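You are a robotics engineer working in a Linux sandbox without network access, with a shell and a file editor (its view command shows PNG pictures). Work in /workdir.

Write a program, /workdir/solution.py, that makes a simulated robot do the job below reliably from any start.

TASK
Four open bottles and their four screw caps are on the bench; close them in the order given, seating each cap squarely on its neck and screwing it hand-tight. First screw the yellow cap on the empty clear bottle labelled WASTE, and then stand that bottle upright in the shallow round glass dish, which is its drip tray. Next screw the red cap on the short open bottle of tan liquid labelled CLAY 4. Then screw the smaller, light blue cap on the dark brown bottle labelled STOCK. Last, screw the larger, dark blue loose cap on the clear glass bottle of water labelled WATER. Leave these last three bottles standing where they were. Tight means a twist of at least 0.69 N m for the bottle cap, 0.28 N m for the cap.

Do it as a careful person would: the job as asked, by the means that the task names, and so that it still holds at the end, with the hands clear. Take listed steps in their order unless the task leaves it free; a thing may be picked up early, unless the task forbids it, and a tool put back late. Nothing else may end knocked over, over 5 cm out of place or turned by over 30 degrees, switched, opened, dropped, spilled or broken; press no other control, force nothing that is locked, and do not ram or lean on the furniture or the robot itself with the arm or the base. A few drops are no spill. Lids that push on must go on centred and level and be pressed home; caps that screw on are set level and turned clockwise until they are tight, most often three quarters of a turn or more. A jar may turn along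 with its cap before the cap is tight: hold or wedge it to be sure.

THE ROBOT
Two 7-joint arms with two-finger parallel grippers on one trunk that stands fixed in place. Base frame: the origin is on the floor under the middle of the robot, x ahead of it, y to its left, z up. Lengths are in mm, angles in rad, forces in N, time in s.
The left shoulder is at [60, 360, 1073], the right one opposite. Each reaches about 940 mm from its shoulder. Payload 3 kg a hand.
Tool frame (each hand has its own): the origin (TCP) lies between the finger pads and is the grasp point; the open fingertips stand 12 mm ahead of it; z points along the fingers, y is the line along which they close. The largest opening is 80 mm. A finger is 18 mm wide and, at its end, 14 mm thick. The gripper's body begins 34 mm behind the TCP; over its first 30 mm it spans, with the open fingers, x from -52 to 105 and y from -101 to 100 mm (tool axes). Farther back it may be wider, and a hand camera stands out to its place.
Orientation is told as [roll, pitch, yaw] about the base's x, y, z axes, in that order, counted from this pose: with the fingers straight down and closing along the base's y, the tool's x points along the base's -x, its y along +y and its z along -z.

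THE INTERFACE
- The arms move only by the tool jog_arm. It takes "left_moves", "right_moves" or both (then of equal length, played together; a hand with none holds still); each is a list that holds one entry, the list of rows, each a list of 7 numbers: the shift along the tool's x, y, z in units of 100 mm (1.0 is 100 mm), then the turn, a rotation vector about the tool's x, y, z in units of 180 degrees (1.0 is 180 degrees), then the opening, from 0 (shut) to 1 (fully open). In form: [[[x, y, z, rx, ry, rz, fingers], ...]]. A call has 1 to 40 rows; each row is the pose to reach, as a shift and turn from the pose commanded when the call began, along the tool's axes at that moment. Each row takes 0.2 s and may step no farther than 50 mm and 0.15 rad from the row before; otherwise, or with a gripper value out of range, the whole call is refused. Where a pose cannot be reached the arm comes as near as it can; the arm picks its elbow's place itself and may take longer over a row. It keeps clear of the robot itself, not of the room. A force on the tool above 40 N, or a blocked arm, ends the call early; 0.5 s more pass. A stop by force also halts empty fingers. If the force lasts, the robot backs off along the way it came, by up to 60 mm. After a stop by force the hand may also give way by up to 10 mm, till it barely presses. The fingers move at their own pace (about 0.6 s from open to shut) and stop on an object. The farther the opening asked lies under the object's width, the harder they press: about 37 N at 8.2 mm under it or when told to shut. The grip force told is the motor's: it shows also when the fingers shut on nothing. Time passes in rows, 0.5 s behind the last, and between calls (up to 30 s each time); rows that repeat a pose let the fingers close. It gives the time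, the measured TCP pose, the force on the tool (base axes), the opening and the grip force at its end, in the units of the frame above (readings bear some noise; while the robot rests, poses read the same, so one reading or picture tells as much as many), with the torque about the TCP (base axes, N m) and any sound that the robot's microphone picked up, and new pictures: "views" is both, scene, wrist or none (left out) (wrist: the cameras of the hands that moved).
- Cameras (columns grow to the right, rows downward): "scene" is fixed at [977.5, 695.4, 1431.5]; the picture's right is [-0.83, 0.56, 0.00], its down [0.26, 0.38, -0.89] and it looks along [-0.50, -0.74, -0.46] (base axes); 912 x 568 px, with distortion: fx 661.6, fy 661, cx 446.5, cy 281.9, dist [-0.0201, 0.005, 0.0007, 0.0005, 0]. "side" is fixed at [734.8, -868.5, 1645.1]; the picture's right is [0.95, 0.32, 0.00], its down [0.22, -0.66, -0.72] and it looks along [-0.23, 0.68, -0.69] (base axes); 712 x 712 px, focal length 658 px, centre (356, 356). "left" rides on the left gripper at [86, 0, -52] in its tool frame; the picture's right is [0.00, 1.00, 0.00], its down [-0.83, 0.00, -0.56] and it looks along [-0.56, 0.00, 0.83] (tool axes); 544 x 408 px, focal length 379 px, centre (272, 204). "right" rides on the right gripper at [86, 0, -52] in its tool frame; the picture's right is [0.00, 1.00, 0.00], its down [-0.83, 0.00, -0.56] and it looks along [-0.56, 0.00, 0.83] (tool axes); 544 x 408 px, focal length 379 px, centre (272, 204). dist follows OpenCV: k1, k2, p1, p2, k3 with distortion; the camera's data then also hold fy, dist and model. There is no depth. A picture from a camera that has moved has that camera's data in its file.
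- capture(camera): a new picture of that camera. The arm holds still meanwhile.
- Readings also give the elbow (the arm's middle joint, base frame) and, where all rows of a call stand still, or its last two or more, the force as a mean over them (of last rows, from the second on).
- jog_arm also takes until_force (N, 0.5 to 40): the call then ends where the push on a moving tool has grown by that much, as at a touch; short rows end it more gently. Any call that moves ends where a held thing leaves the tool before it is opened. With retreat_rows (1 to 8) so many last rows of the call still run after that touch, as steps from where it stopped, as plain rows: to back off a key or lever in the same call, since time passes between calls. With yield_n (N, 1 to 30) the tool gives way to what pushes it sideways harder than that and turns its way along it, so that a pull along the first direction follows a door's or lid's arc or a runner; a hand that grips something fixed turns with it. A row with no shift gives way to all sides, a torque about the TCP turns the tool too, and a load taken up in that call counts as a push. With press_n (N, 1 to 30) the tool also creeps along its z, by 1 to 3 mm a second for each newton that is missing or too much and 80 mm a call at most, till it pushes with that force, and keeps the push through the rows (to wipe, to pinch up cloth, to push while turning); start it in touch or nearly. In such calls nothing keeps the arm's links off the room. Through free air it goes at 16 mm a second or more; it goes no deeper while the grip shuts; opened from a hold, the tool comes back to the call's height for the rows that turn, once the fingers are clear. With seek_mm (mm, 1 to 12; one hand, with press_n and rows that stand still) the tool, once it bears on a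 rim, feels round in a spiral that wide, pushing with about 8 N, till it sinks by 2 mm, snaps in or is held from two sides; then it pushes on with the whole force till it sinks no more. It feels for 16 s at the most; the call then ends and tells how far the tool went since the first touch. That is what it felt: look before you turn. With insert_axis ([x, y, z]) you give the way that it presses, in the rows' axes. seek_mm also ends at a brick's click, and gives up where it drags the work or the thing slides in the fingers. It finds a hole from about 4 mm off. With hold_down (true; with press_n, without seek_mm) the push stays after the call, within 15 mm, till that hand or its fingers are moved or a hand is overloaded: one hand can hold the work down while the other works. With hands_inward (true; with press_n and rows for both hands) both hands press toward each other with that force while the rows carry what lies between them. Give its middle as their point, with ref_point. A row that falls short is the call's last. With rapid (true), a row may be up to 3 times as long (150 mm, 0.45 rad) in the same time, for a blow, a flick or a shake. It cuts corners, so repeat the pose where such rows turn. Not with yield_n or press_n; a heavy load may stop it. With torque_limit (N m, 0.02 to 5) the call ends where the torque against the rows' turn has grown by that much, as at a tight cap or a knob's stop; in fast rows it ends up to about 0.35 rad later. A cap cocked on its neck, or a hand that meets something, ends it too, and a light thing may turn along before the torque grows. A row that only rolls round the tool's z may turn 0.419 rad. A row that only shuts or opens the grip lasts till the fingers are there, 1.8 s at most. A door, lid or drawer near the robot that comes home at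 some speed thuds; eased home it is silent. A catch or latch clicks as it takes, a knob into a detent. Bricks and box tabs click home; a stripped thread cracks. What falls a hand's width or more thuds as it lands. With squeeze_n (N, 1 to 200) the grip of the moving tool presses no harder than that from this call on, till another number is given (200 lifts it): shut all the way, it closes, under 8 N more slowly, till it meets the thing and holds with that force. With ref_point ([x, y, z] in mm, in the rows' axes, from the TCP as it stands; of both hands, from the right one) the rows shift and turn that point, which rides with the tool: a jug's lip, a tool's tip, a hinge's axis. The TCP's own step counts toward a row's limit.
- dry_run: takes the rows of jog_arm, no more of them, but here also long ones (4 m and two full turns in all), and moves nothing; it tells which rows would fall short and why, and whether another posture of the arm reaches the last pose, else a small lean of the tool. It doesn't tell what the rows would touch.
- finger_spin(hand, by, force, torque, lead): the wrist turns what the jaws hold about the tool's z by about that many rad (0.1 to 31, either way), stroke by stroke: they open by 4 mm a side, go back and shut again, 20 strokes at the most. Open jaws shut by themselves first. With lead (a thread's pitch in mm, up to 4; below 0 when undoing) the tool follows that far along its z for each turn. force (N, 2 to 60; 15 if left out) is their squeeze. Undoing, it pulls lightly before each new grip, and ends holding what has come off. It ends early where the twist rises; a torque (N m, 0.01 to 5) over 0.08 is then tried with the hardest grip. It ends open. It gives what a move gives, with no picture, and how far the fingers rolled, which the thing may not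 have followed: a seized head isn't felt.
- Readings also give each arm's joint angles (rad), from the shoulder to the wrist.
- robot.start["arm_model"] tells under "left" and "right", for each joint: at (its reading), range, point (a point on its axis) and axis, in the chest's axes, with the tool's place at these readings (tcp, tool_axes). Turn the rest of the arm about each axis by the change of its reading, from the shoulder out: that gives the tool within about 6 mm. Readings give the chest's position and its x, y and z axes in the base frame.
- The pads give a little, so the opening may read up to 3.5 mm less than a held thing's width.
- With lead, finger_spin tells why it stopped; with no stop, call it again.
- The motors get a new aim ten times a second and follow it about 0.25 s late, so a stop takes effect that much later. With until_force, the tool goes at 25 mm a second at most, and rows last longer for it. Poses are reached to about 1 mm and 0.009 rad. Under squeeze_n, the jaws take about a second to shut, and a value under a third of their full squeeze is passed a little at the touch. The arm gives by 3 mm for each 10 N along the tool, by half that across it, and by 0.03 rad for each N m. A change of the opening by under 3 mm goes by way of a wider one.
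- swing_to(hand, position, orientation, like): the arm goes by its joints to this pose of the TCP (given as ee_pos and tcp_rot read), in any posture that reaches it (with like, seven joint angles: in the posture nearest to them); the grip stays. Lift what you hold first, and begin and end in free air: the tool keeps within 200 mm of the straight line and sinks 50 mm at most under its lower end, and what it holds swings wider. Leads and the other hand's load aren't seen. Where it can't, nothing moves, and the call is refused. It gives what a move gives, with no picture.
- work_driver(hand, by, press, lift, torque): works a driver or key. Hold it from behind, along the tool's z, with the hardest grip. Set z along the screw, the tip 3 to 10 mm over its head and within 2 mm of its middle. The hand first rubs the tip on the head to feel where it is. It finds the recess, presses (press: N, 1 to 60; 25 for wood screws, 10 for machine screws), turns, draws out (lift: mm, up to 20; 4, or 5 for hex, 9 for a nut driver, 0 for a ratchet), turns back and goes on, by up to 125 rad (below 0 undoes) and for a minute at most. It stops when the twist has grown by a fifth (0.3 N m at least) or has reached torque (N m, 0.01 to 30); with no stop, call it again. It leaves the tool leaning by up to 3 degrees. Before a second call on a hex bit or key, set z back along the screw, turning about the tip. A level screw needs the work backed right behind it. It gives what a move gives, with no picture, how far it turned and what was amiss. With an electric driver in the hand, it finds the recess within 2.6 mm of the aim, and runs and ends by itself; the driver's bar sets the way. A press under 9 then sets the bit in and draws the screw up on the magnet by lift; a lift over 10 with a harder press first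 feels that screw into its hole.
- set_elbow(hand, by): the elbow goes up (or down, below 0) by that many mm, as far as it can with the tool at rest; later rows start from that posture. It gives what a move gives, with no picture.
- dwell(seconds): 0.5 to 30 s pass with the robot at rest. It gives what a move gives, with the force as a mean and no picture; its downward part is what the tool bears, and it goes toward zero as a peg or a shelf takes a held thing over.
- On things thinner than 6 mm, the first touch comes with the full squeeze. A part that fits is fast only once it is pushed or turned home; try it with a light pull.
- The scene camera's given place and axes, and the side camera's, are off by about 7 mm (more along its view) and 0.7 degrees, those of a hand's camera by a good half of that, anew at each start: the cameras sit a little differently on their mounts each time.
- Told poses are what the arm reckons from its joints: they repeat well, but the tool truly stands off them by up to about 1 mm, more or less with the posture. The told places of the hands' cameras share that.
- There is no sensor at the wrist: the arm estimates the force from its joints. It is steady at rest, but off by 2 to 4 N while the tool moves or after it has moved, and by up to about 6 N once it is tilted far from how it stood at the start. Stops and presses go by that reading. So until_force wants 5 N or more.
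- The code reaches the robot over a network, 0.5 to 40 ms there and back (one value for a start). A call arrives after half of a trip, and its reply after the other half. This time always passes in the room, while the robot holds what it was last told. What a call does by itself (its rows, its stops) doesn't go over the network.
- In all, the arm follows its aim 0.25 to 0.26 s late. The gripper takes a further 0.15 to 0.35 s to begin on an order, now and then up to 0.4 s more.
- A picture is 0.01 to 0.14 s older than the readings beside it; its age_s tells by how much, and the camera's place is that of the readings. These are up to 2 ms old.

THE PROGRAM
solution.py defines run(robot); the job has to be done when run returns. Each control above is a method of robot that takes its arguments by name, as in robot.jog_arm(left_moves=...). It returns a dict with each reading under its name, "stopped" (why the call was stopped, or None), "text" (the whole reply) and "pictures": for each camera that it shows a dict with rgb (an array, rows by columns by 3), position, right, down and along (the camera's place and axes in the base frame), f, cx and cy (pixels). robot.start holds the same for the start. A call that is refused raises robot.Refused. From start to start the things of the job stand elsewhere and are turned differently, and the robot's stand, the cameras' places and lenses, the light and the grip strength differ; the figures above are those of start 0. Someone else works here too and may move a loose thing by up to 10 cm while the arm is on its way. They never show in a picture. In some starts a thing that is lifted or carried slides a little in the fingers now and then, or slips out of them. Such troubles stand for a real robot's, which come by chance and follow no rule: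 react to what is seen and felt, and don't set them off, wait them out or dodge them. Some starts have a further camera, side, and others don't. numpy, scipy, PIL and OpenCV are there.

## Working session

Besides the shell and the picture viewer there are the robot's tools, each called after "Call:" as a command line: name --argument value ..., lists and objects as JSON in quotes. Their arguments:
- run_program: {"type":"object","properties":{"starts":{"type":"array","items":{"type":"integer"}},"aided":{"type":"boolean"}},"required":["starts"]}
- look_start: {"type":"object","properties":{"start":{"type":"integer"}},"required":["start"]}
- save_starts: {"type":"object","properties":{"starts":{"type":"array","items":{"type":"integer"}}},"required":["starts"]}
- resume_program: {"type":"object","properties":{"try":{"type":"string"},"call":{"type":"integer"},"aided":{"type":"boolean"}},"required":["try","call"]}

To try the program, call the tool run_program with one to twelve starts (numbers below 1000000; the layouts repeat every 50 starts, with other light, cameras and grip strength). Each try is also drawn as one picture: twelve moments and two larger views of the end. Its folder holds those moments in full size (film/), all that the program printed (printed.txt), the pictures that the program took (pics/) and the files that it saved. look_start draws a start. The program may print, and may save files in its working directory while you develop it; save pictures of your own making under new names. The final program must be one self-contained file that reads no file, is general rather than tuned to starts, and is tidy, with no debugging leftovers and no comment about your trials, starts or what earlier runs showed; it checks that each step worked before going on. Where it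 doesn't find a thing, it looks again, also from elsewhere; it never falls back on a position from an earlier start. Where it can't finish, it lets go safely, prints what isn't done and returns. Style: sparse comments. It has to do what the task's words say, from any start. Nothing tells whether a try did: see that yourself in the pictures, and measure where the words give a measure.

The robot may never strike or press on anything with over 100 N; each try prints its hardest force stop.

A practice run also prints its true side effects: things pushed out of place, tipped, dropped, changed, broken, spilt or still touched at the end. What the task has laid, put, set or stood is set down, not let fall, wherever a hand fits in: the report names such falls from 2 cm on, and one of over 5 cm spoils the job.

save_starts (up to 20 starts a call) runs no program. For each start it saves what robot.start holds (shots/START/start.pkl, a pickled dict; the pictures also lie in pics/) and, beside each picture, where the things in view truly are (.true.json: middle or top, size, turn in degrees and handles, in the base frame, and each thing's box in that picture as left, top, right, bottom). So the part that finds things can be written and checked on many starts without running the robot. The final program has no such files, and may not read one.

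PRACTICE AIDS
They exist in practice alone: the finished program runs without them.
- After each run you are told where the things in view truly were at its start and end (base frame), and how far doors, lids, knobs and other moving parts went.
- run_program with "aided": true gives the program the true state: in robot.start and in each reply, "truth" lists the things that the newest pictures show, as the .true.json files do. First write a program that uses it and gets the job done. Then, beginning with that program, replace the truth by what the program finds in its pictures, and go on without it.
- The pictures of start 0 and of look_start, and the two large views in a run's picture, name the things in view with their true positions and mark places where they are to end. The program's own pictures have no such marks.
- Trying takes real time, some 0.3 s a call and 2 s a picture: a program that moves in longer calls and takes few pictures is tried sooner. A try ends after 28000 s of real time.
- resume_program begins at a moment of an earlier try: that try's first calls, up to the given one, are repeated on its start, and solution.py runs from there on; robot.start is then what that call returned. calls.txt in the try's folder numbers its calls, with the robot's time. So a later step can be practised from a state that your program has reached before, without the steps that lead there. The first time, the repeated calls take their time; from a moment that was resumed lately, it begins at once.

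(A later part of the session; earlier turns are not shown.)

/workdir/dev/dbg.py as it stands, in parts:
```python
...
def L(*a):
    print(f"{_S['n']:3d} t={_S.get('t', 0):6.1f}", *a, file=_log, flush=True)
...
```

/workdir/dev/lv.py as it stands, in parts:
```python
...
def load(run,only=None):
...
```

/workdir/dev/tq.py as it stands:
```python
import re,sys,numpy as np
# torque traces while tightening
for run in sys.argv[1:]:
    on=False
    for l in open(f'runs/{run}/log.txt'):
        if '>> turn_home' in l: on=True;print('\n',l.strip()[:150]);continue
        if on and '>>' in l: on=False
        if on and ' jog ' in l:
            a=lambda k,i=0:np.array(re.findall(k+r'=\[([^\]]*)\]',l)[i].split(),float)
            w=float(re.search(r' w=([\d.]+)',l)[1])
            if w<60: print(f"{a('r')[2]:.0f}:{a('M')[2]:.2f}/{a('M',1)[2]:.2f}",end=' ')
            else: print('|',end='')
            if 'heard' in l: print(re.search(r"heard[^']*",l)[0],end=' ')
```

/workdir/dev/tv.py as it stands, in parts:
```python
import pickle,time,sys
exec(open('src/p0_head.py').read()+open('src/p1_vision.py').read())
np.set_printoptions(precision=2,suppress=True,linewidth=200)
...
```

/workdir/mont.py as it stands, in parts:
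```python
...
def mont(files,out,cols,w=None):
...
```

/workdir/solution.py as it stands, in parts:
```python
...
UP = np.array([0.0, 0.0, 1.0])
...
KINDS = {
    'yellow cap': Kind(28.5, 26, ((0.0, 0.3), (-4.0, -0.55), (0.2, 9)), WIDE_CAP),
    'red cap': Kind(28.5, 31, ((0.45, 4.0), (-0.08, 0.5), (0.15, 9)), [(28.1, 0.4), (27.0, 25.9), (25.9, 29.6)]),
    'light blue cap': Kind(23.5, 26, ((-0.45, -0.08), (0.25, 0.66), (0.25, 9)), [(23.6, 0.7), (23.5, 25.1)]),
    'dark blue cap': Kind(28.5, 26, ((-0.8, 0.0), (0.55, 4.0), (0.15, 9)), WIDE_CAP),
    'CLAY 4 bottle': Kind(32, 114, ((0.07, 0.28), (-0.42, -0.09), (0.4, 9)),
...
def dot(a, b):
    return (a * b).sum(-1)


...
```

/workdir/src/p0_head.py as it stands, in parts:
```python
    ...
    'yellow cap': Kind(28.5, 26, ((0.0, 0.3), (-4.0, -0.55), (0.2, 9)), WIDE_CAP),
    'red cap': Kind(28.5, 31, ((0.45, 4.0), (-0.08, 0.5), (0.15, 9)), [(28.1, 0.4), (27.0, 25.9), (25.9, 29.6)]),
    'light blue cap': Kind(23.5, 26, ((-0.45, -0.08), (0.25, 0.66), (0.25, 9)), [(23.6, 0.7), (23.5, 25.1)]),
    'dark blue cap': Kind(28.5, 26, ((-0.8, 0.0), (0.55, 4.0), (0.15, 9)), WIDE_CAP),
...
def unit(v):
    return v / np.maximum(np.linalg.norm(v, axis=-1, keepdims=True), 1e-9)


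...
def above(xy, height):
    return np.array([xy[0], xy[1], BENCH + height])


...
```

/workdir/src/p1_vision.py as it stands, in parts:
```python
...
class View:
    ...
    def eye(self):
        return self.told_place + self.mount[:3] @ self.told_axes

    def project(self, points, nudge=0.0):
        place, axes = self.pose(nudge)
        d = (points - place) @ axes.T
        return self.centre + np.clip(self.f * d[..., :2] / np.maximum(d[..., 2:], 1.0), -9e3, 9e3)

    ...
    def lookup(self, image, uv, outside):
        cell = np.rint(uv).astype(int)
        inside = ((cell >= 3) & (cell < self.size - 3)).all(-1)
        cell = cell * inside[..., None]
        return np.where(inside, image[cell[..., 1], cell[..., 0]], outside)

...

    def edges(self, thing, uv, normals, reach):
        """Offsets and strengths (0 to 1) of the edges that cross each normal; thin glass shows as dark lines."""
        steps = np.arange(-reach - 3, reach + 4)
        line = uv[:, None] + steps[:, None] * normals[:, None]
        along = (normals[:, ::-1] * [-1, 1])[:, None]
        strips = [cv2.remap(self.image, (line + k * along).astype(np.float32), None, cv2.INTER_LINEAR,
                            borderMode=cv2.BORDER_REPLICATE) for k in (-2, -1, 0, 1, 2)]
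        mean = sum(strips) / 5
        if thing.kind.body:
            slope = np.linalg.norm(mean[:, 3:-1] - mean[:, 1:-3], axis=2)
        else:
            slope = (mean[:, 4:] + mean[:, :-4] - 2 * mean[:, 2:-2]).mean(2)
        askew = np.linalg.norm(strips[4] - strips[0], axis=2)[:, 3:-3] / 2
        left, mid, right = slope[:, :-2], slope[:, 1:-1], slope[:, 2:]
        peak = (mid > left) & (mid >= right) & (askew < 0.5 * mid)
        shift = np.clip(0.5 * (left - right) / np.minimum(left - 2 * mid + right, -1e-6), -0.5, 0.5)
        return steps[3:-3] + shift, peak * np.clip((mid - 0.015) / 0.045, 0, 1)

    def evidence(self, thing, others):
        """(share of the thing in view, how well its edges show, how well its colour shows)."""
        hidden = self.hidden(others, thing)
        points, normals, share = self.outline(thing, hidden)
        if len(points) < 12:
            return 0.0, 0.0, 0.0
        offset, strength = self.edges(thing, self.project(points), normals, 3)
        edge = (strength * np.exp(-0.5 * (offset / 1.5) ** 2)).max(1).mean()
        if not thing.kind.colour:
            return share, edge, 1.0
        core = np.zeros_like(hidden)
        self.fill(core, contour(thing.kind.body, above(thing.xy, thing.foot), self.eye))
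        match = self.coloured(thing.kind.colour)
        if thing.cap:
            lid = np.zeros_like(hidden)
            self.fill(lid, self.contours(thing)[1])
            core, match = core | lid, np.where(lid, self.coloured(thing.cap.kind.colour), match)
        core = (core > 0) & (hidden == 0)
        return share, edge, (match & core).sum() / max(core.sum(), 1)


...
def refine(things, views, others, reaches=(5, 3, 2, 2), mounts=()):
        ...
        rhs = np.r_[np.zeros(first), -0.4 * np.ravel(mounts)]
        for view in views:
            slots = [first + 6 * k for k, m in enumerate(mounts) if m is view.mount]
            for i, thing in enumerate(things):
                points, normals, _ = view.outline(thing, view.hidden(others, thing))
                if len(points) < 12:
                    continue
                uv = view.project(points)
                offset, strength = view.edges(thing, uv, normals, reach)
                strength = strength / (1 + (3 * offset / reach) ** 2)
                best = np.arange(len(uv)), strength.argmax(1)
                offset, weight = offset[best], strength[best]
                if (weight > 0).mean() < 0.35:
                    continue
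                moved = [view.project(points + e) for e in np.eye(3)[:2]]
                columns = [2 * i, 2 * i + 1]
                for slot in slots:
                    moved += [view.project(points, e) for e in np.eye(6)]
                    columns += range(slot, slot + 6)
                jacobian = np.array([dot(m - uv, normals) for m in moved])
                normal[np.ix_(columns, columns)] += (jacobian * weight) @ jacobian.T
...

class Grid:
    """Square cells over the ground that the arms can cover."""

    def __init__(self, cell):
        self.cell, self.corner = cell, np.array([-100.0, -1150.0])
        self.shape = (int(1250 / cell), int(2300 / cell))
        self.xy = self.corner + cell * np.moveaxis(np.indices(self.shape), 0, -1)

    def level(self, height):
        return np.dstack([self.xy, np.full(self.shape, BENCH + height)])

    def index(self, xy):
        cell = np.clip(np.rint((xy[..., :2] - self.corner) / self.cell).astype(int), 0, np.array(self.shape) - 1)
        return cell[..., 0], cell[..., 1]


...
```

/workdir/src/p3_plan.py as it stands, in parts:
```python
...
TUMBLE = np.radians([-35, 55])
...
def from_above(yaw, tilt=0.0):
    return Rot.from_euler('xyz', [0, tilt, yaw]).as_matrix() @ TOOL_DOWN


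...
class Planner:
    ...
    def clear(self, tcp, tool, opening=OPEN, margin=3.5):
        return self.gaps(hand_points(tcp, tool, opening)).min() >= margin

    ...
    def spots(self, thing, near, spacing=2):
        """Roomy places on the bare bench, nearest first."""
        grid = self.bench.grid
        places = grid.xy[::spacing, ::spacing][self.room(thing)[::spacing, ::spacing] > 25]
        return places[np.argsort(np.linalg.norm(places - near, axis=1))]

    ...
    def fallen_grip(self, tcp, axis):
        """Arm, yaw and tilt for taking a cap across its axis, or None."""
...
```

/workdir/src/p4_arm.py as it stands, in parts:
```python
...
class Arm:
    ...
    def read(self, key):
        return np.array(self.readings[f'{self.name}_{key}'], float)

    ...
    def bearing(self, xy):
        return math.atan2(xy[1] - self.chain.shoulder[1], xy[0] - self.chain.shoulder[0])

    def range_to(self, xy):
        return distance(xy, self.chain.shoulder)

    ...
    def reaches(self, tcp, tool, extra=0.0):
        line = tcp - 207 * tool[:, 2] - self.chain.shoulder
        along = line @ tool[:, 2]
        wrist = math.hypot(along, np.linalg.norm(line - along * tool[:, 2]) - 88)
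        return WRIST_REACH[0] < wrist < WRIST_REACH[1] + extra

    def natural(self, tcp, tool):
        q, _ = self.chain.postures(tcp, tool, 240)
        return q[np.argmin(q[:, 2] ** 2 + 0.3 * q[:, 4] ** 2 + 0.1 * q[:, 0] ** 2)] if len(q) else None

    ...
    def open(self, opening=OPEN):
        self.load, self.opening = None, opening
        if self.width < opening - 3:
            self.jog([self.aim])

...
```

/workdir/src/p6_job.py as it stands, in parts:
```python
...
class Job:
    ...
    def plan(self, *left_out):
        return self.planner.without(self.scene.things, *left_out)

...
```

```bash
cd /workdir && python3 dev/tq.py 008_start1 | cut -c1-1500
```

```text
 106 t= 255.7 >> turn_home WASTE bottle@[614.02  88.86]^0.0 right Stroke(left tilt 0 44..-56) 0.69 0.95
||44:0.03/0.15 44:0.06/0.15 36:0.06/0.08 28:0.13/0.05 20:0.10/0.04 12:-0.03/0.18 4:0.04/0.22 -4:0.18/0.22 -12:0.14/0.20 -20:0.05/0.17 -28:0.05/0.02 -36:0.17/-0.02 -44:0.10/-0.04 -52:0.10/-0.02 -56:-0.10/-0.04 |||44:-0.02/0.14 44:0.02/0.15 36:0.18/0.12 28:0.10/0.08 20:0.09/0.03 12:0.12/-0.03 4:0.13/-0.01 -4:0.22/-0.16 -6:0.22/-0.23 -8:0.38/-0.24 -11:0.43/-0.31 -13:0.50/-0.46 -15:0.43/-0.55 -17:0.42/-0.59 -19:0.51/-0.62 -22:0.56/-0.68 -24:0.67/-0.73 -26:0.63/-0.58 -28:0.64/-0.56 -30:0.75/-0.60 -32:0.94/-0.96 |
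 228 t= 509.2 >> turn_home CLAY 4 bottle@[759.35 150.23]^0.0 right Stroke(left tilt -10 -127..-217) 0.69 0.95
||-127:0.06/-0.03 -127:0.03/-0.03 -135:0.13/-0.10 -143:0.07/-0.04 -150:0.15/-0.07 -159:0.07/0.01 -166:0.19/0.08 -175:0.14/0.08 177:0.18/0.06 169:0.20/-0.01 161:0.13/0.02 153:0.12/-0.08 145:0.06/-0.04 144:0.19/-0.01 |||-127:0.01/-0.03 -127:0.02/-0.04 -134:0.23/-0.14 -143:0.08/-0.09 -150:0.06/-0.03 -159:0.03/0.22 -167:0.02/0.10 -175:0.14/0.06 177:-0.07/0.03 169:0.34/-0.04 162:0.27/-0.14 154:0.47/-0.30 152:0.54/-0.42 149:0.60/-0.46 147:0.52/-0.50 145:0.82/-0.66 145:0.72/-0.71 |||-127:0.09/-0.06 -127:0.11/-0.08 -128:0.66/-0.55 -130:1.22/-1.13 |
 328 t= 707.4 >> turn_home STOCK bottle@[687.82 -30.34]^0.0 left Stroke(right tilt 0 168..58) 0.28 0.50
||||168:0.08/-0.07 168:0.08/-0.07 160:0.12/-0.10 152:0.17/-0.12 144:0.12/-0.18 142:0.09/-0.18 134:0.07/-0.15 125:0.10/-0.24 123:0.07/-0.18 115:-0.03/-0.23 107:0.08/-0.18 99:0.00/-0.04 91:0.02/-0.21 83:0.04/-0.21 75:0.08/-0.22 73:0.02/-0.24 64:0.07/-0.29 62:0.03/-0.20 58:0.08/-0.21 |||168:0.01/-0.33 168:0.00/-0.34 166:0.05/-0.09 158:0.04/-0.02 150:-0.01/0.09 141:0.12/0.05 133:0.12/-0.02 126:0.07/-0.06 118:0.11/-0.11 110:0.01/-0.12 101:0.03/-0.16 93:-0.01/-0.06 86:0.04/-0.03 77:0.09/-0.16 69:0.07/-0.26 61:0.02/-0.23 58:0.01/-0.14 |||168:0.00/0.00 168:0.01/0.02 160:0.17/-0.18 158:0.22/-0.26 156:0.27/-0.33 154:0.28/-0.34 151:0.30/-0.42 149:0.31/-0.48 147:0.41/-0.52 144:0.49/-0.55 |
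 430 t= 897.0 >> turn_home WATER bottle@[ 725.8  -192.08]^0.0 left Stroke(right tilt 0 44..-66) 0.69 0.95
||44:0.12/-0.12 44:0.12/-0.11 36:0.13/-0.08 28:0.14/-0.09 20:0.14/-0.04 12:0.06/-0.18 4:0.17/-0.20 -4:0.04/-0.24 -12:0.07/-0.21 -20:0.04/0.01 -28:0.06/-0.03 -36:0.11/0.00 -44:0.03/0.06 -52:-0.02/0.07 -60:0.00/-0.05 -66:0.12/0.03 |||44:0.01/-0.16 44:0.00/-0.17 36:0.11/-0.19 28:0.10/-0.20 20:0.15/-0.19 12:0.47/-0.47 10:0.46/-0.58 8:0.69/-0.66 6:0.62/-0.77 4:0.70/-0.68 2:0.78/-0.90 -0:0.84/-0.89 -2:0.97/-0.88 -4:1.01/-1.00 -7:0.90/-0.95 -9:0.83/-0.91 -12:0.58/-0.75 -14:0.65/-0.60 -16:0.89/-0.75 -18:1.19/-1.10 |
```

```bash
cd /workdir && python3 - <<'E'
s=open('src/p1_vision.py').read()
new='''def square_to(axis, hint):
    """Two unit vectors square to the axis, the first as near to the hint as may be."""
    first = unit(hint - (hint @ axis) * axis + 1e-6)
    return np.array([first, np.cross(axis, first)])


def cap_edges(kind, middle, axis, eye):
    """Points on the edges that an eye sees of a cap in any pose, and the edges' directions there."""
    sight = eye - middle
    plane = square_to(axis, sight)
    limb = math.acos(min(kind.radius / max(sight @ plane[0], 1), 1))
    curves, corners = [], []
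    for radius, z in np.array(kind.body)[[0, -1]] - [0, kind.height / 2]:
        span = math.pi if (sight @ axis - z) * z > 0 else limb
        phi = np.r_[np.linspace(-span, span, int(12 * span) + 2), -limb, limb]
        ring = middle + z * axis + radius * np.c_[np.cos(phi), np.sin(phi)] @ plane
        curves.append(ring[:-2])
        corners.append(ring[-2:])
    curves += [np.linspace(a, b, 8) for a, b in zip(*corners) if limb > 0.7]
    return np.concatenate([(c[1:] + c[:-1]) / 2 for c in curves]), np.concatenate([np.diff(c, axis=0) for c in curves])


def fit_cap(cap, middle, axis, views, masks, reaches=(9, 6, 4, 3, 2)):
    """Fits a cap's free pose to the edges outside the masks; gives (0 to 1 for the match, middle, axis)."""
    for reach in reaches:
        rows, misses, weights = [], [], []
        turns = square_to(axis, np.array([0.6, 0.7, 0.4])) / 30
        for view, mask in zip(views, masks):
            points, along = cap_edges(cap.kind, middle, axis, view.eye)
            uv = view.project(points)
            seen = view.lookup(mask, uv, 1) == 0
            normals = unit(view.project(points + along) - uv)[:, ::-1] * [1, -1]
            offset, weight = view.nearest_edges(cap, uv, normals, reach)
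            moves = [*np.eye(3), *(np.cross(turn, points - middle) for turn in turns)]
            rows.append(np.transpose([dot(view.project(points + move) - uv, normals) for move in moves])[seen])
            misses.append(offset[seen])
            weights.append(weight[seen])
        rows, misses, weights = map(np.concatenate, (rows, misses, weights))
        step = np.linalg.solve((rows.T * weights) @ rows + 0.5 * np.eye(5), rows.T @ (weights * misses))
        middle, axis = middle + step[:3], unit(axis + np.cross(step[3:] @ turns, axis))
    return weights.sum() / max(len(weights), 30 * len(views)), middle, axis


class Grid:'''
s=s.replace('class Grid:',new)
s=s.replace('''                offset, strength = view.edges(thing, uv, normals, reach)
                strength = strength / (1 + (3 * offset / reach) ** 2)
                best = np.arange(len(uv)), strength.argmax(1)
                offset, weight = offset[best], strength[best]
''','''                offset, weight = view.nearest_edges(thing, uv, normals, reach)
''')
s=s.replace('''    def evidence(self''','''    def nearest_edges(self, thing, uv, normals, reach):
        offset, strength = self.edges(thing, uv, normals, reach)
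        strength = strength / (1 + (3 * offset / reach) ** 2)
        best = np.arange(len(uv)), strength.argmax(1)
        return offset[best], strength[best]

    def evidence(self''')
open('src/p1_vision.py','w').write(s)
E
cat > dev/th.py <<'E'
# in-hand fit test
__name__='x'; exec(open('dev/lv.py').read())
ims=[]
for run in sys.argv[1:]:
    D=pickle.load(open(f'runs/{run}/views.pkl','rb'))
    V,_=load(run,[d['n'] for d in D['views'] if d['load'] and 'cap' in d['load']]);o=run[4:]
    for n,v in V.items():
        d=v.d; cap=v.T[d['load']]; tcp,tool=d['tcp'],d['tool']
        c=[t for t in d['truth'] if 'cap' in t['name'] and np.linalg.norm(np.array(t['centre'])-tcp)<40]
        m0=above(cap.xy,cap.foot+cap.kind.height/2); mask=np.zeros_like(v.blocked)
        sc,m,a=max((fit_cap(cap,m0-s*UP,UP,[v],[mask]) for s in (0,3,6,9,12)),key=lambda f:f[0])
        e=(m-c[0]['centre'])@tool; t=np.degrees(a@tool)
        o+=f" |{d['load'][0]} {sc:.2f} {e[0]:.1f},{e[1]:.1f},{e[2]:.1f} t{t[0]:.0f},{t[1]:.0f}"
        if len(sys.argv)==2:
            im=cv2.resize(v.bgr,None,fx=2,fy=2)
            for u in v.project(cap_edges(cap.kind,m,a,v.eye)[0]): cv2.circle(im,tuple(int(x) for x in np.rint(u*2+.5)),2,(0,255,0),-1)
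            ims.append(im[350:,290:800])
    print(o)
if ims: mont.mont(ims,'v/m.png',4,380)
E
export OMP_NUM_THREADS=1; python3 dev/th.py 009_start{3,5,8}; python3 dev/th.py 009_start0
```

```text
start3 |y 0.40 0.8,-0.5,-0.3 t-2,0 |y 0.39 1.0,0.4,-0.2 t-1,0 |y 0.36 -1.0,-0.8,3.3 t-0,1 |r 0.39 0.4,-0.2,-0.2 t-1,-2 |r 0.33 -0.3,0.4,-0.0 t-2,-1 |r 0.44 -0.5,0.3,-0.0 t-2,-0 |l 0.58 0.8,0.2,-0.2 t-1,-0 |l 0.54 0.0,0.3,-0.3 t-1,-1 |l 0.58 0.2,-0.0,0.2 t-1,0 |d 0.44 0.1,0.4,0.7 t-2,1 |d 0.40 0.2,0.4,-0.5 t-2,-1 |d 0.43 -0.3,-0.3,0.7 t-3,0
start5 |y 0.49 0.2,-0.7,-0.1 t0,-1 |y 0.45 0.3,0.2,0.1 t-2,-0 |y 0.35 -0.8,-0.1,1.2 t3,1 |r 0.45 0.0,-0.3,0.9 t-4,-1 |r 0.47 0.3,-0.6,0.0 t-4,-1 |r 0.49 -0.7,0.3,1.6 t-5,1 |l 0.43 0.3,-0.1,0.2 t-2,-1 |l 0.50 0.3,1.1,-0.9 t-1,-2 |l 0.53 0.9,0.5,-0.9 t-1,-2 |d 0.36 1.1,0.5,-1.3 t3,-2 |d 0.37 0.6,0.8,-1.7 t2,-3 |d 0.44 0.5,0.3,1.4 t-5,1
start8 |y 0.45 0.5,0.3,0.7 t-2,1 |y 0.33 1.0,-0.2,0.2 t-3,-1 |y 0.30 0.5,-0.1,0.7 t-2,1 |r 0.36 0.3,-0.3,0.4 t-1,2 |r 0.36 0.8,-0.2,0.3 t-3,2 |r 0.41 0.8,0.2,0.6 t-2,0 |l 0.52 0.5,0.3,-0.2 t-1,-0 |l 0.47 1.2,-0.3,0.0 t-2,1 |l 0.45 0.9,-0.6,-0.2 t-2,-0 |d 0.41 -0.1,-1.0,-1.1 t-0,3 |d 0.52 1.6,-0.8,-0.9 t-1,0 |d 0.44 1.0,-0.9,-0.7 t-2,2
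start0 |y 0.37 0.7,0.2,-0.3 t-4,1 |y 0.40 0.6,0.7,-1.1 t-3,1 |y 0.32 -0.7,0.7,2.2 t2,1 |r 0.38 0.1,0.3,-0.2 t1,-0 |r 0.40 0.5,0.7,-4.1 t-2,-1 |r 0.45 -0.5,0.1,-0.6 t-1,1 |l 0.49 0.4,0.8,-1.0 t-1,-2 |l 0.37 -0.4,0.2,-0.4 t-1,-1 |l 0.55 0.4,0.5,-1.5 t-1,0 |d 0.42 0.5,-0.2,-0.2 t-2,1 |d 0.44 -1.2,-0.3,-1.2 t1,-2 |d 0.44 -1.6,-0.4,-1.2 t0,-1
```

View /workdir/v/m.png

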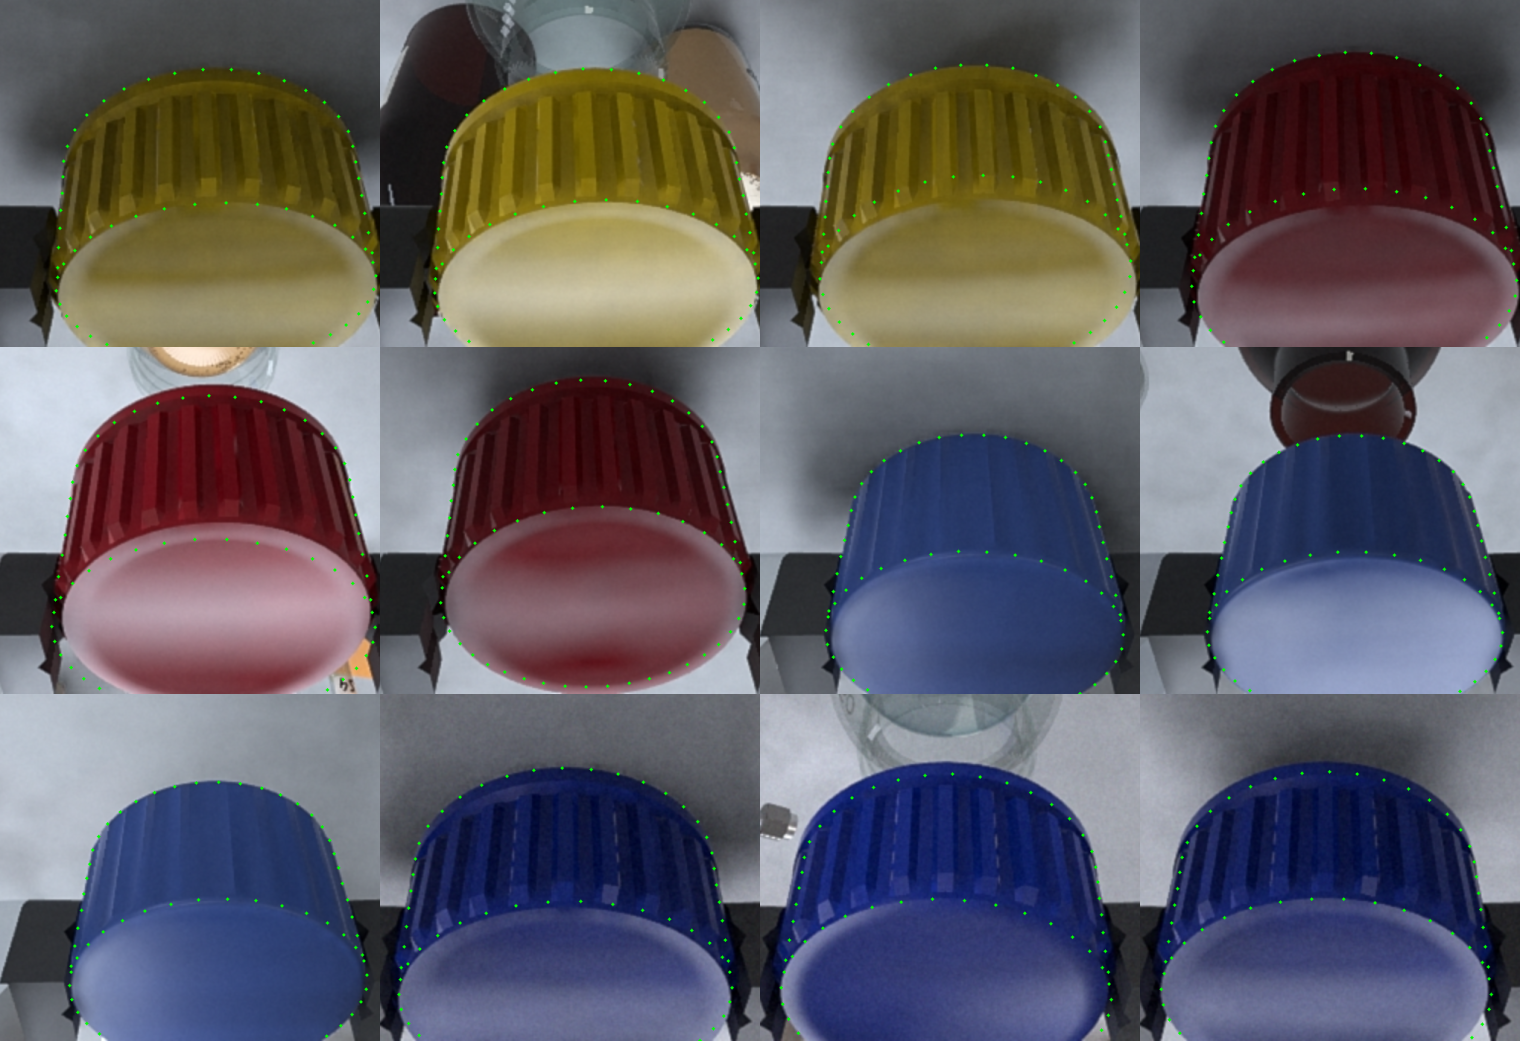

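```bash
cd /workdir && python3 - <<'E'
s=open('src/p1_vision.py').read()
s=s.replace("def edges(self, thing, uv, normals, reach):","def edges(self, thing, uv, normals, reach, contrast=0.045):")
s=s.replace("(mid - 0.015) / 0.045","(mid - 0.015) / contrast")
s=s.replace('''    def nearest_edges(self, thing, uv, normals, reach):
        offset, strength = self.edges(thing, uv, normals, reach)''','''    def nearest_edges(self, thing, uv, normals, reach, **options):
        offset, strength = self.edges(thing, uv, normals, reach, **options)''')
s=s.replace("view.nearest_edges(cap, uv, normals, reach)","view.nearest_edges(cap, uv, normals, reach, contrast=0.35)")
open('src/p1_vision.py','w').write(s)
E
cat > dev/tr.py <<'E'
# ring dimensions of caps from in-hand and hover views with the cap on the bench
__name__='x'; exec(open('dev/lv.py').read())
S={}
for run in sys.argv[1:]:
    D=pickle.load(open(f'runs/{run}/views.pkl','rb'));L=D['views']
    for a,b in zip(L,L[1:]):
        if b['load'] and not a['load'] and b['tcp'][2]<935:
            V,_=load(run,[a['n'],b['n']]); S.setdefault(b['load'],[]).append(list(V.values()))
for name,pairs in S.items():
    k0=KINDS[name]
    def cost(p):
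        tot=[]
        for va,vb in pairs:
            cap=vb.T[name]; cap.kind=k0._replace(body=[tuple(p[:2]),tuple(p[2:])]); m0=above(cap.xy,k0.height/2)
            sc,m,a=fit_cap(cap,m0,UP,[vb],[0*vb.blocked],(6,4,3,3))
            tot.append(np.r_[sc,(m-m0)@vb.d['tool'],np.degrees(a@vb.d['tool'])[0]])
        tot=np.array(tot); mu=np.median(tot,0)
        return -tot[:,0].mean()/0.3+0.02*(mu[1]**2+mu[3]**2+0.3*mu[4]**2),mu,tot.std(0)
    p=np.r_[k0.body[0],k0.body[-1]]; c=cost(p); print(name,p,*c)
    for step in (.5,.5,.25,.25,.12):
        for i in range(4):
            for sg in (1,-1):
                q=p.copy();q[i]+=sg*step;d=cost(q)
                if d[0]<c[0]: p,c=q,d
    print('  ->',p,*c,flush=True)
E
export OMP_NUM_THREADS=1; python3 dev/tr.py 009_start{0,3,4,5,7,8,9}
```

```text
yellow cap [28.2  0.6 25.7 24.7] -1.1145030284528001 [ 0.34  0.76 -0.11 -0.82 -1.48] [0.03 0.35 0.16 0.6  0.52]
  -> [28.7   0.1  25.32 25.32] -2.066868468726155 [ 0.64 -0.41 -0.06 -0.48 -0.28] [0.04 0.38 0.28 0.33 0.17]
red cap [28.1  0.4 25.9 29.6] -1.2440371476086618 [ 0.37  0.64  0.04 -0.5  -0.89] [0.05 0.27 0.14 0.34 1.82]
  -> [28.6  -0.35 25.52 30.47] -2.0696715007906485 [ 0.62 -0.73  0.11 -0.14 -0.43] [0.06 0.3  0.36 0.32 0.37]
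light blue cap [23.6  0.7 23.5 25.1] -1.2510008806651913 [ 0.38  0.37  0.02 -0.56 -0.66] [0.04 0.43 0.37 0.36 0.95]
  -> [23.6   0.45 23.5  25.1 ] -1.286381851919178 [ 0.4   0.25  0.03 -0.64 -0.57] [0.04 0.41 0.37 0.32 0.89]
dark blue cap [28.2  0.6 25.7 24.7] -1.1619679255354898 [ 0.36  0.31  0.02 -0.89  1.11] [0.03 0.42 0.11 0.48 1.99]
  -> [28.32  0.22 25.2  25.7 ] -2.172561321573952 [ 0.65 -0.23  0.06 -0.59 -0.33] [0.03 0.31 0.39 0.44 0.11]
```

```bash
cd /workdir && sed -i 's/WIDE_CAP = .*/WIDE_CAP = [(28.4, 0.1), (27.0, 21.0), (25.3, 25.6)]/; s/\[(28.1, 0.4), (27.0, 25.9), (25.9, 29.6)\]/[(28.4, 0.1), (27.0, 26.0), (25.3, 30.6)]/; s/\[(23.6, 0.7), (23.5, 25.1)\]/[(23.6, 0.4), (23.5, 25.1)]/' src/p0_head.py; export OMP_NUM_THREADS=1; (python3 dev/th.py 009_start{0,3,4,5,7,8,9} > /tmp/a.txt & python3 dev/tc.py 0.01 009_start{0,2,6,8} | cut -c1-80; wait); cat /tmp/a.txt
```

```text
009_start0 9 survey max 4.7 -> [0.9 0.7 0.6 0.6 0.6 0.6 0.6 0.9 0.7] [-4.7  1.  
009_start2 9 survey max 5.6 -> [1.2 1.  1.4 1.5 1.3 1.5 1.5 1.4 1.7] [ 3.8  2.1 
009_start6 9 survey max 6.5 -> [1.  0.6 0.5 0.9 1.2 0.4 0.5 0.6 1.3] [-4.3 -5.7 
009_start8 9 survey max 2.5 -> [1.3 1.4 1.3 1.3 1.3 1.2 1.4 1.2 1.4] [-2.8  0.2 
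start0 |y 0.56 0.3,0.4,-1.1 t-0,1 |y 0.55 -0.4,0.7,-0.8 t-0,1 |y 0.52 0.6,0.9,-0.2 t-1,1 |r 0.59 -0.0,0.8,-0.6 t-0,0 |r 0.66 -0.1,1.0,-0.9 t1,0 |r 0.68 -0.3,0.6,-0.8 t2,0 |l 0.36 0.3,1.1,-1.1 t-1,1 |l 0.49 -0.3,0.3,-0.6 t-2,-2 |l 0.55 0.1,0.6,-1.3 t-0,1 |d 0.68 0.0,-0.2,-0.5 t-0,0 |d 0.55 0.3,-0.7,-0.3 t-0,0 |d 0.65 -0.6,-0.7,-0.4 t-0,-0
start3 |y 0.61 0.1,-0.6,-0.3 t-1,0 |y 0.69 0.4,0.2,-0.3 t-0,-0 |y 0.58 0.4,-0.6,0.4 t-0,0 |r 0.46 -0.5,-0.0,0.4 t1,1 |r 0.77 0.2,0.2,-0.4 t-0,0 |r 0.43 -0.8,0.4,-0.4 t-0,0 |l 0.38 0.6,0.1,-0.2 t-3,-1 |l 0.43 -0.1,0.4,-0.4 t-1,0 |l 0.47 0.1,-0.0,0.0 t-3,-0 |d 0.62 0.1,0.5,-0.4 t-1,-0 |d 0.59 -0.4,0.5,-0.7 t-1,0 |d 0.66 -0.1,-0.3,-0.8 t-1,0
start4 |y 0.52 0.1,-0.5,-0.1 t-0,-0 |y 0.64 0.4,0.0,-0.5 t-0,0 |y 0.52 0.2,-0.4,-0.6 t-0,0 |r 0.58 -0.0,-0.1,-0.0 t-0,-0 |r 0.67 0.2,-0.3,-0.3 t-0,-0 |r 0.66 -0.2,-0.6,-0.3 t-0,-0 |l 0.30 0.6,0.2,-0.1 t-3,-0 |l 0.45 0.1,-0.0,-0.8 t-3,-0 |l 0.37 0.7,-0.0,-0.3 t-2,1 |d 0.61 -0.1,-0.4,-0.0 t-0,0 |d 0.48 0.1,0.5,-0.0 t0,1 |d 0.65 -0.5,-0.1,0.3 t-0,0
start5 |y 0.57 -0.3,-0.8,-0.1 t-1,-0 |y 0.63 -0.2,0.2,-0.4 t-0,-0 |y 0.57 0.1,0.0,-0.4 t-1,-0 |r 0.54 -0.4,-0.3,0.4 t-1,-0 |r 0.75 0.1,-0.5,-0.8 t-0,-0 |r 0.56 -0.7,0.0,0.2 t-1,-0 |l 0.28 0.9,0.6,-1.4 t-0,-2 |l 0.36 0.7,1.3,-1.9 t0,-1 |l 0.51 1.2,0.6,-1.6 t0,-1 |d 0.64 0.2,1.0,-0.1 t-1,0 |d 0.70 -0.6,1.3,-0.6 t-1,0 |d 0.68 0.3,0.5,0.4 t-1,0
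start7 |y 0.49 -0.4,-0.8,-0.5 t-0,-0 |y 0.68 0.2,0.2,-0.5 t0,0 |y 0.53 -0.6,-0.0,-0.7 t-0,0 |r 0.58 -0.4,-0.6,0.1 t-1,0 |r 0.78 -0.3,-0.6,-0.8 t-0,0 |r 0.65 -1.0,-0.3,-0.2 t-0,0 |l 0.32 -0.8,0.2,-0.8 t-1,-1 |l 0.39 -1.3,1.0,-0.3 t-1,1 |l 0.48 -0.7,-0.2,-1.1 t-2,-1 |d 0.63 -0.6,-0.1,-0.2 t-1,0 |d 0.51 -2.0,0.5,-0.9 t-0,1 |d 0.66 -1.5,0.5,-0.4 t-0,0
start8 |y 0.60 0.2,0.3,0.1 t-1,0 |y 0.47 0.6,-0.3,0.1 t-1,-1 |y 0.50 -0.2,-0.2,0.7 t-1,-0 |r 0.64 -0.1,-0.7,0.1 t-1,-0 |r 0.73 0.4,-0.6,-0.0 t-1,0 |r 0.72 0.9,0.1,-0.4 t-1,-0 |l 0.36 0.4,0.3,-0.2 t-3,-1 |l 0.35 0.9,-0.3,0.3 t1,2 |l 0.32 0.6,-0.5,-0.2 t1,-1 |d 0.62 -1.0,-1.3,-0.5 t-0,0 |d 0.45 0.5,-0.8,-0.2 t-1,-0 |d 0.65 -0.1,-1.2,-0.0 t-0,0
start9 |y 0.53 1.5,0.5,-0.6 t-0,-0 |y 0.68 2.0,0.7,-1.1 t0,0 |y 0.58 2.2,0.3,-0.8 t-0,0 |r 0.64 1.5,0.2,-0.4 t-0,0 |r 0.71 1.7,1.1,-0.5 t-0,0 |r 0.64 1.9,0.3,-0.3 t-0,0 |l 0.30 -0.7,-0.7,-0.8 t0,1 |l 0.45 1.1,-1.5,-0.8 t-0,1 |l 0.44 0.2,-0.4,-0.9 t0,2 |d 0.58 -0.3,-0.5,-1.3 t-0,-0 |d 0.69 0.3,-1.1,-0.7 t-1,-0 |d 0.56 -0.1,-0.8,-0.3 t-1,-0
```

```bash
cd /workdir && export OMP_NUM_THREADS=1; sed -i 's/\[(23.6, 0.4), (23.5, 25.1)\]/[(23.6, 0.1), (23.5, 24.6), (22.3, 25.8)]/' src/p0_head.py; sed -i "s/^for name,pairs in S.items():/for name,pairs in [(k,v) for k,v in S.items() if 'light' in k]:/" dev/tr.py; python3 dev/tr.py 009_start{0,3,4,5,7,8,9}; python3 dev/th.py 009_start{0,3,4,5,7,8,9} | grep -o "|l[^|]*" | tr '\n' ' '
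```

```text
light blue cap [23.6  0.1 22.3 25.8] -1.1032258943068423 [ 0.33  0.79  0.03 -1.45  2.06] [0.08 0.4  0.23 0.5  1.06]
  -> [23.47  0.97 22.67 25.93] -1.3301130242673276 [ 0.39  1.    0.03 -0.66 -0.21] [0.09 0.47 0.22 0.51 1.12]
|l 0.27 0.3,0.6,-1.4 t3,-0  |l 0.44 0.7,0.3,-2.1 t2,-0  |l 0.36 0.7,0.3,-2.5 t4,-1  |l 0.38 1.3,0.1,-1.7 t2,-0  |l 0.45 1.6,0.3,-2.9 t5,-1  |l 0.51 1.0,-0.1,-1.5 t2,-0  |l 0.32 1.4,0.3,-1.3 t1,0  |l 0.48 1.1,-0.0,-2.2 t2,0  |l 0.42 1.1,-0.1,-1.0 t2,0  |l 0.24 1.5,0.3,-2.9 t5,-0  |l 0.43 2.2,1.2,-4.3 t6,-1  |l 0.46 2.7,0.6,-4.0 t5,-1  |l 0.25 1.1,0.1,-1.9 t7,-2  |l 0.40 -0.0,0.9,-2.5 t4,-1  |l 0.45 0.9,-0.1,-3.7 t4,-0  |l 0.26 1.5,0.4,-2.3 t3,-0  |l 0.45 1.5,-0.4,-0.8 t2,-0  |l 0.39 1.0,-0.4,-0.9 t2,1  |l 0.34 -0.1,-0.8,-1.6 t2,-1  |l 0.42 2.7,-1.5,-3.4 t4,1  |l 0.43 0.7,-0.5,-2.0 t2,-1  
```

```bash
cd /workdir && export OMP_NUM_THREADS=1; sed -i 's/\[(23.6, 0.1), (23.5, 24.6), (22.3, 25.8)\]/[(23.5, 0.6), (23.3, 25.2)]/' src/p0_head.py; python3 dev/th.py 009_start{0,3,4,5,7,8,9} | grep -o "|l[^|]*" | tr '\n' ' '; grep -h TROUBLE runs/009_start{0,2,3,4,5}/log.txt | cut -c1-150
cat > dev/tf.py <<'E'
__name__='x'; exec(open('dev/lv.py').read())
class R: start=pickle.load(open('shots/0/start.pkl','rb'))
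for run in sys.argv[1:]:
    D=pickle.load(open(f'runs/{run}/views.pkl','rb'));V,_=load(run,[D['views'][-1]['n']]);v=list(V.values())[0]
    job=Job(R); job.scene.things=list(v.T.values()); job.scene.bench.top,job.scene.bench.height=D['top'],D['height']
    for name in ('yellow cap','dark blue cap'):
        cap=v.T[name]; P=job.plan(cap); g=P.fallen_grip(above(cap.xy,24),-UP); arm=g[0]; why=np.zeros((5,3),int); sp=P.spots(cap,cap.xy)
        sp=[xy for xy in sp if arm.range_to(xy)<650]
        for xy in sp:
            yaw = arm.bearing(xy) - arm.side * math.pi
            for k,t in enumerate(np.linspace(*TUMBLE,5)):
                p,Rr=above(xy,24),from_above(yaw,t); why[k]+=[arm.reaches(p+80*UP,Rr),P.clear(p,Rr),arm.natural(p,Rr) is not None]
        print(run,name,len(sp),why.T.tolist())
E
python3 dev/tf.py 009_start{0,3,10}
```

```text
|l 0.37 0.8,1.1,-1.3 t-0,1  |l 0.50 0.2,0.3,-0.9 t-2,-2  |l 0.54 0.6,0.6,-1.6 t0,1  |l 0.38 1.2,0.1,-0.5 t-2,-1  |l 0.44 0.5,0.4,-0.7 t-0,0  |l 0.48 0.5,0.0,-0.1 t-3,0  |l 0.29 1.0,0.2,-0.4 t-3,-0  |l 0.47 0.6,-0.2,-1.0 t-2,-1  |l 0.37 0.8,-0.1,-0.1 t-3,0  |l 0.31 1.3,0.6,-1.6 t0,-2  |l 0.38 1.2,1.3,-2.3 t0,-0  |l 0.49 1.8,0.6,-1.9 t0,-0  |l 0.32 -0.2,0.2,-1.2 t-1,-1  |l 0.38 -0.9,1.0,-0.6 t-1,0  |l 0.50 -0.2,-0.2,-1.4 t-1,-1  |l 0.34 0.9,0.3,-0.5 t-3,-1  |l 0.35 1.2,-0.3,0.2 t-2,-0  |l 0.32 1.0,-0.6,-0.3 t-1,-1  |l 0.30 -1.4,-0.4,0.2 t5,1  |l 0.44 1.5,-1.5,-1.0 t-0,1  |l 0.33 0.2,-0.4,-0.6 t-1,1  105 t= 223.5 !! TROUBLE set_upright Trouble('no hand can right the dark blue cap')
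106 t= 221.7 !! TROUBLE set_upright Trouble('no hand can right the light blue cap')
 98 t= 207.9 !! TROUBLE set_upright Trouble('no hand can right the dark blue cap')
100 t= 216.7 !! TROUBLE set_upright Trouble('no hand can right the red cap')
 98 t= 207.3 !! TROUBLE set_upright Trouble('no hand can right the dark blue cap')
009_start0 yellow cap 34 [[29, 34, 34, 34, 34], [0, 5, 12, 25, 16], [34, 34, 34, 34, 34]]
009_start0 dark blue cap 43 [[40, 43, 43, 43, 43], [0, 5, 14, 35, 37], [43, 43, 43, 43, 43]]
009_start3 yellow cap 38 [[30, 38, 38, 38, 38], [1, 7, 15, 24, 22], [38, 38, 38, 38, 38]]
009_start3 dark blue cap 30 [[30, 30, 30, 30, 30], [0, 2, 6, 27, 28], [30, 30, 30, 30, 30]]
009_start10 yellow cap 98 [[98, 98, 96, 59, 39], [1, 7, 16, 33, 27], [98, 98, 98, 98, 89]]
009_start10 dark blue cap 79 [[79, 79, 77, 54, 40], [0, 3, 6, 15, 11], [79, 79, 79, 79, 71]]
```

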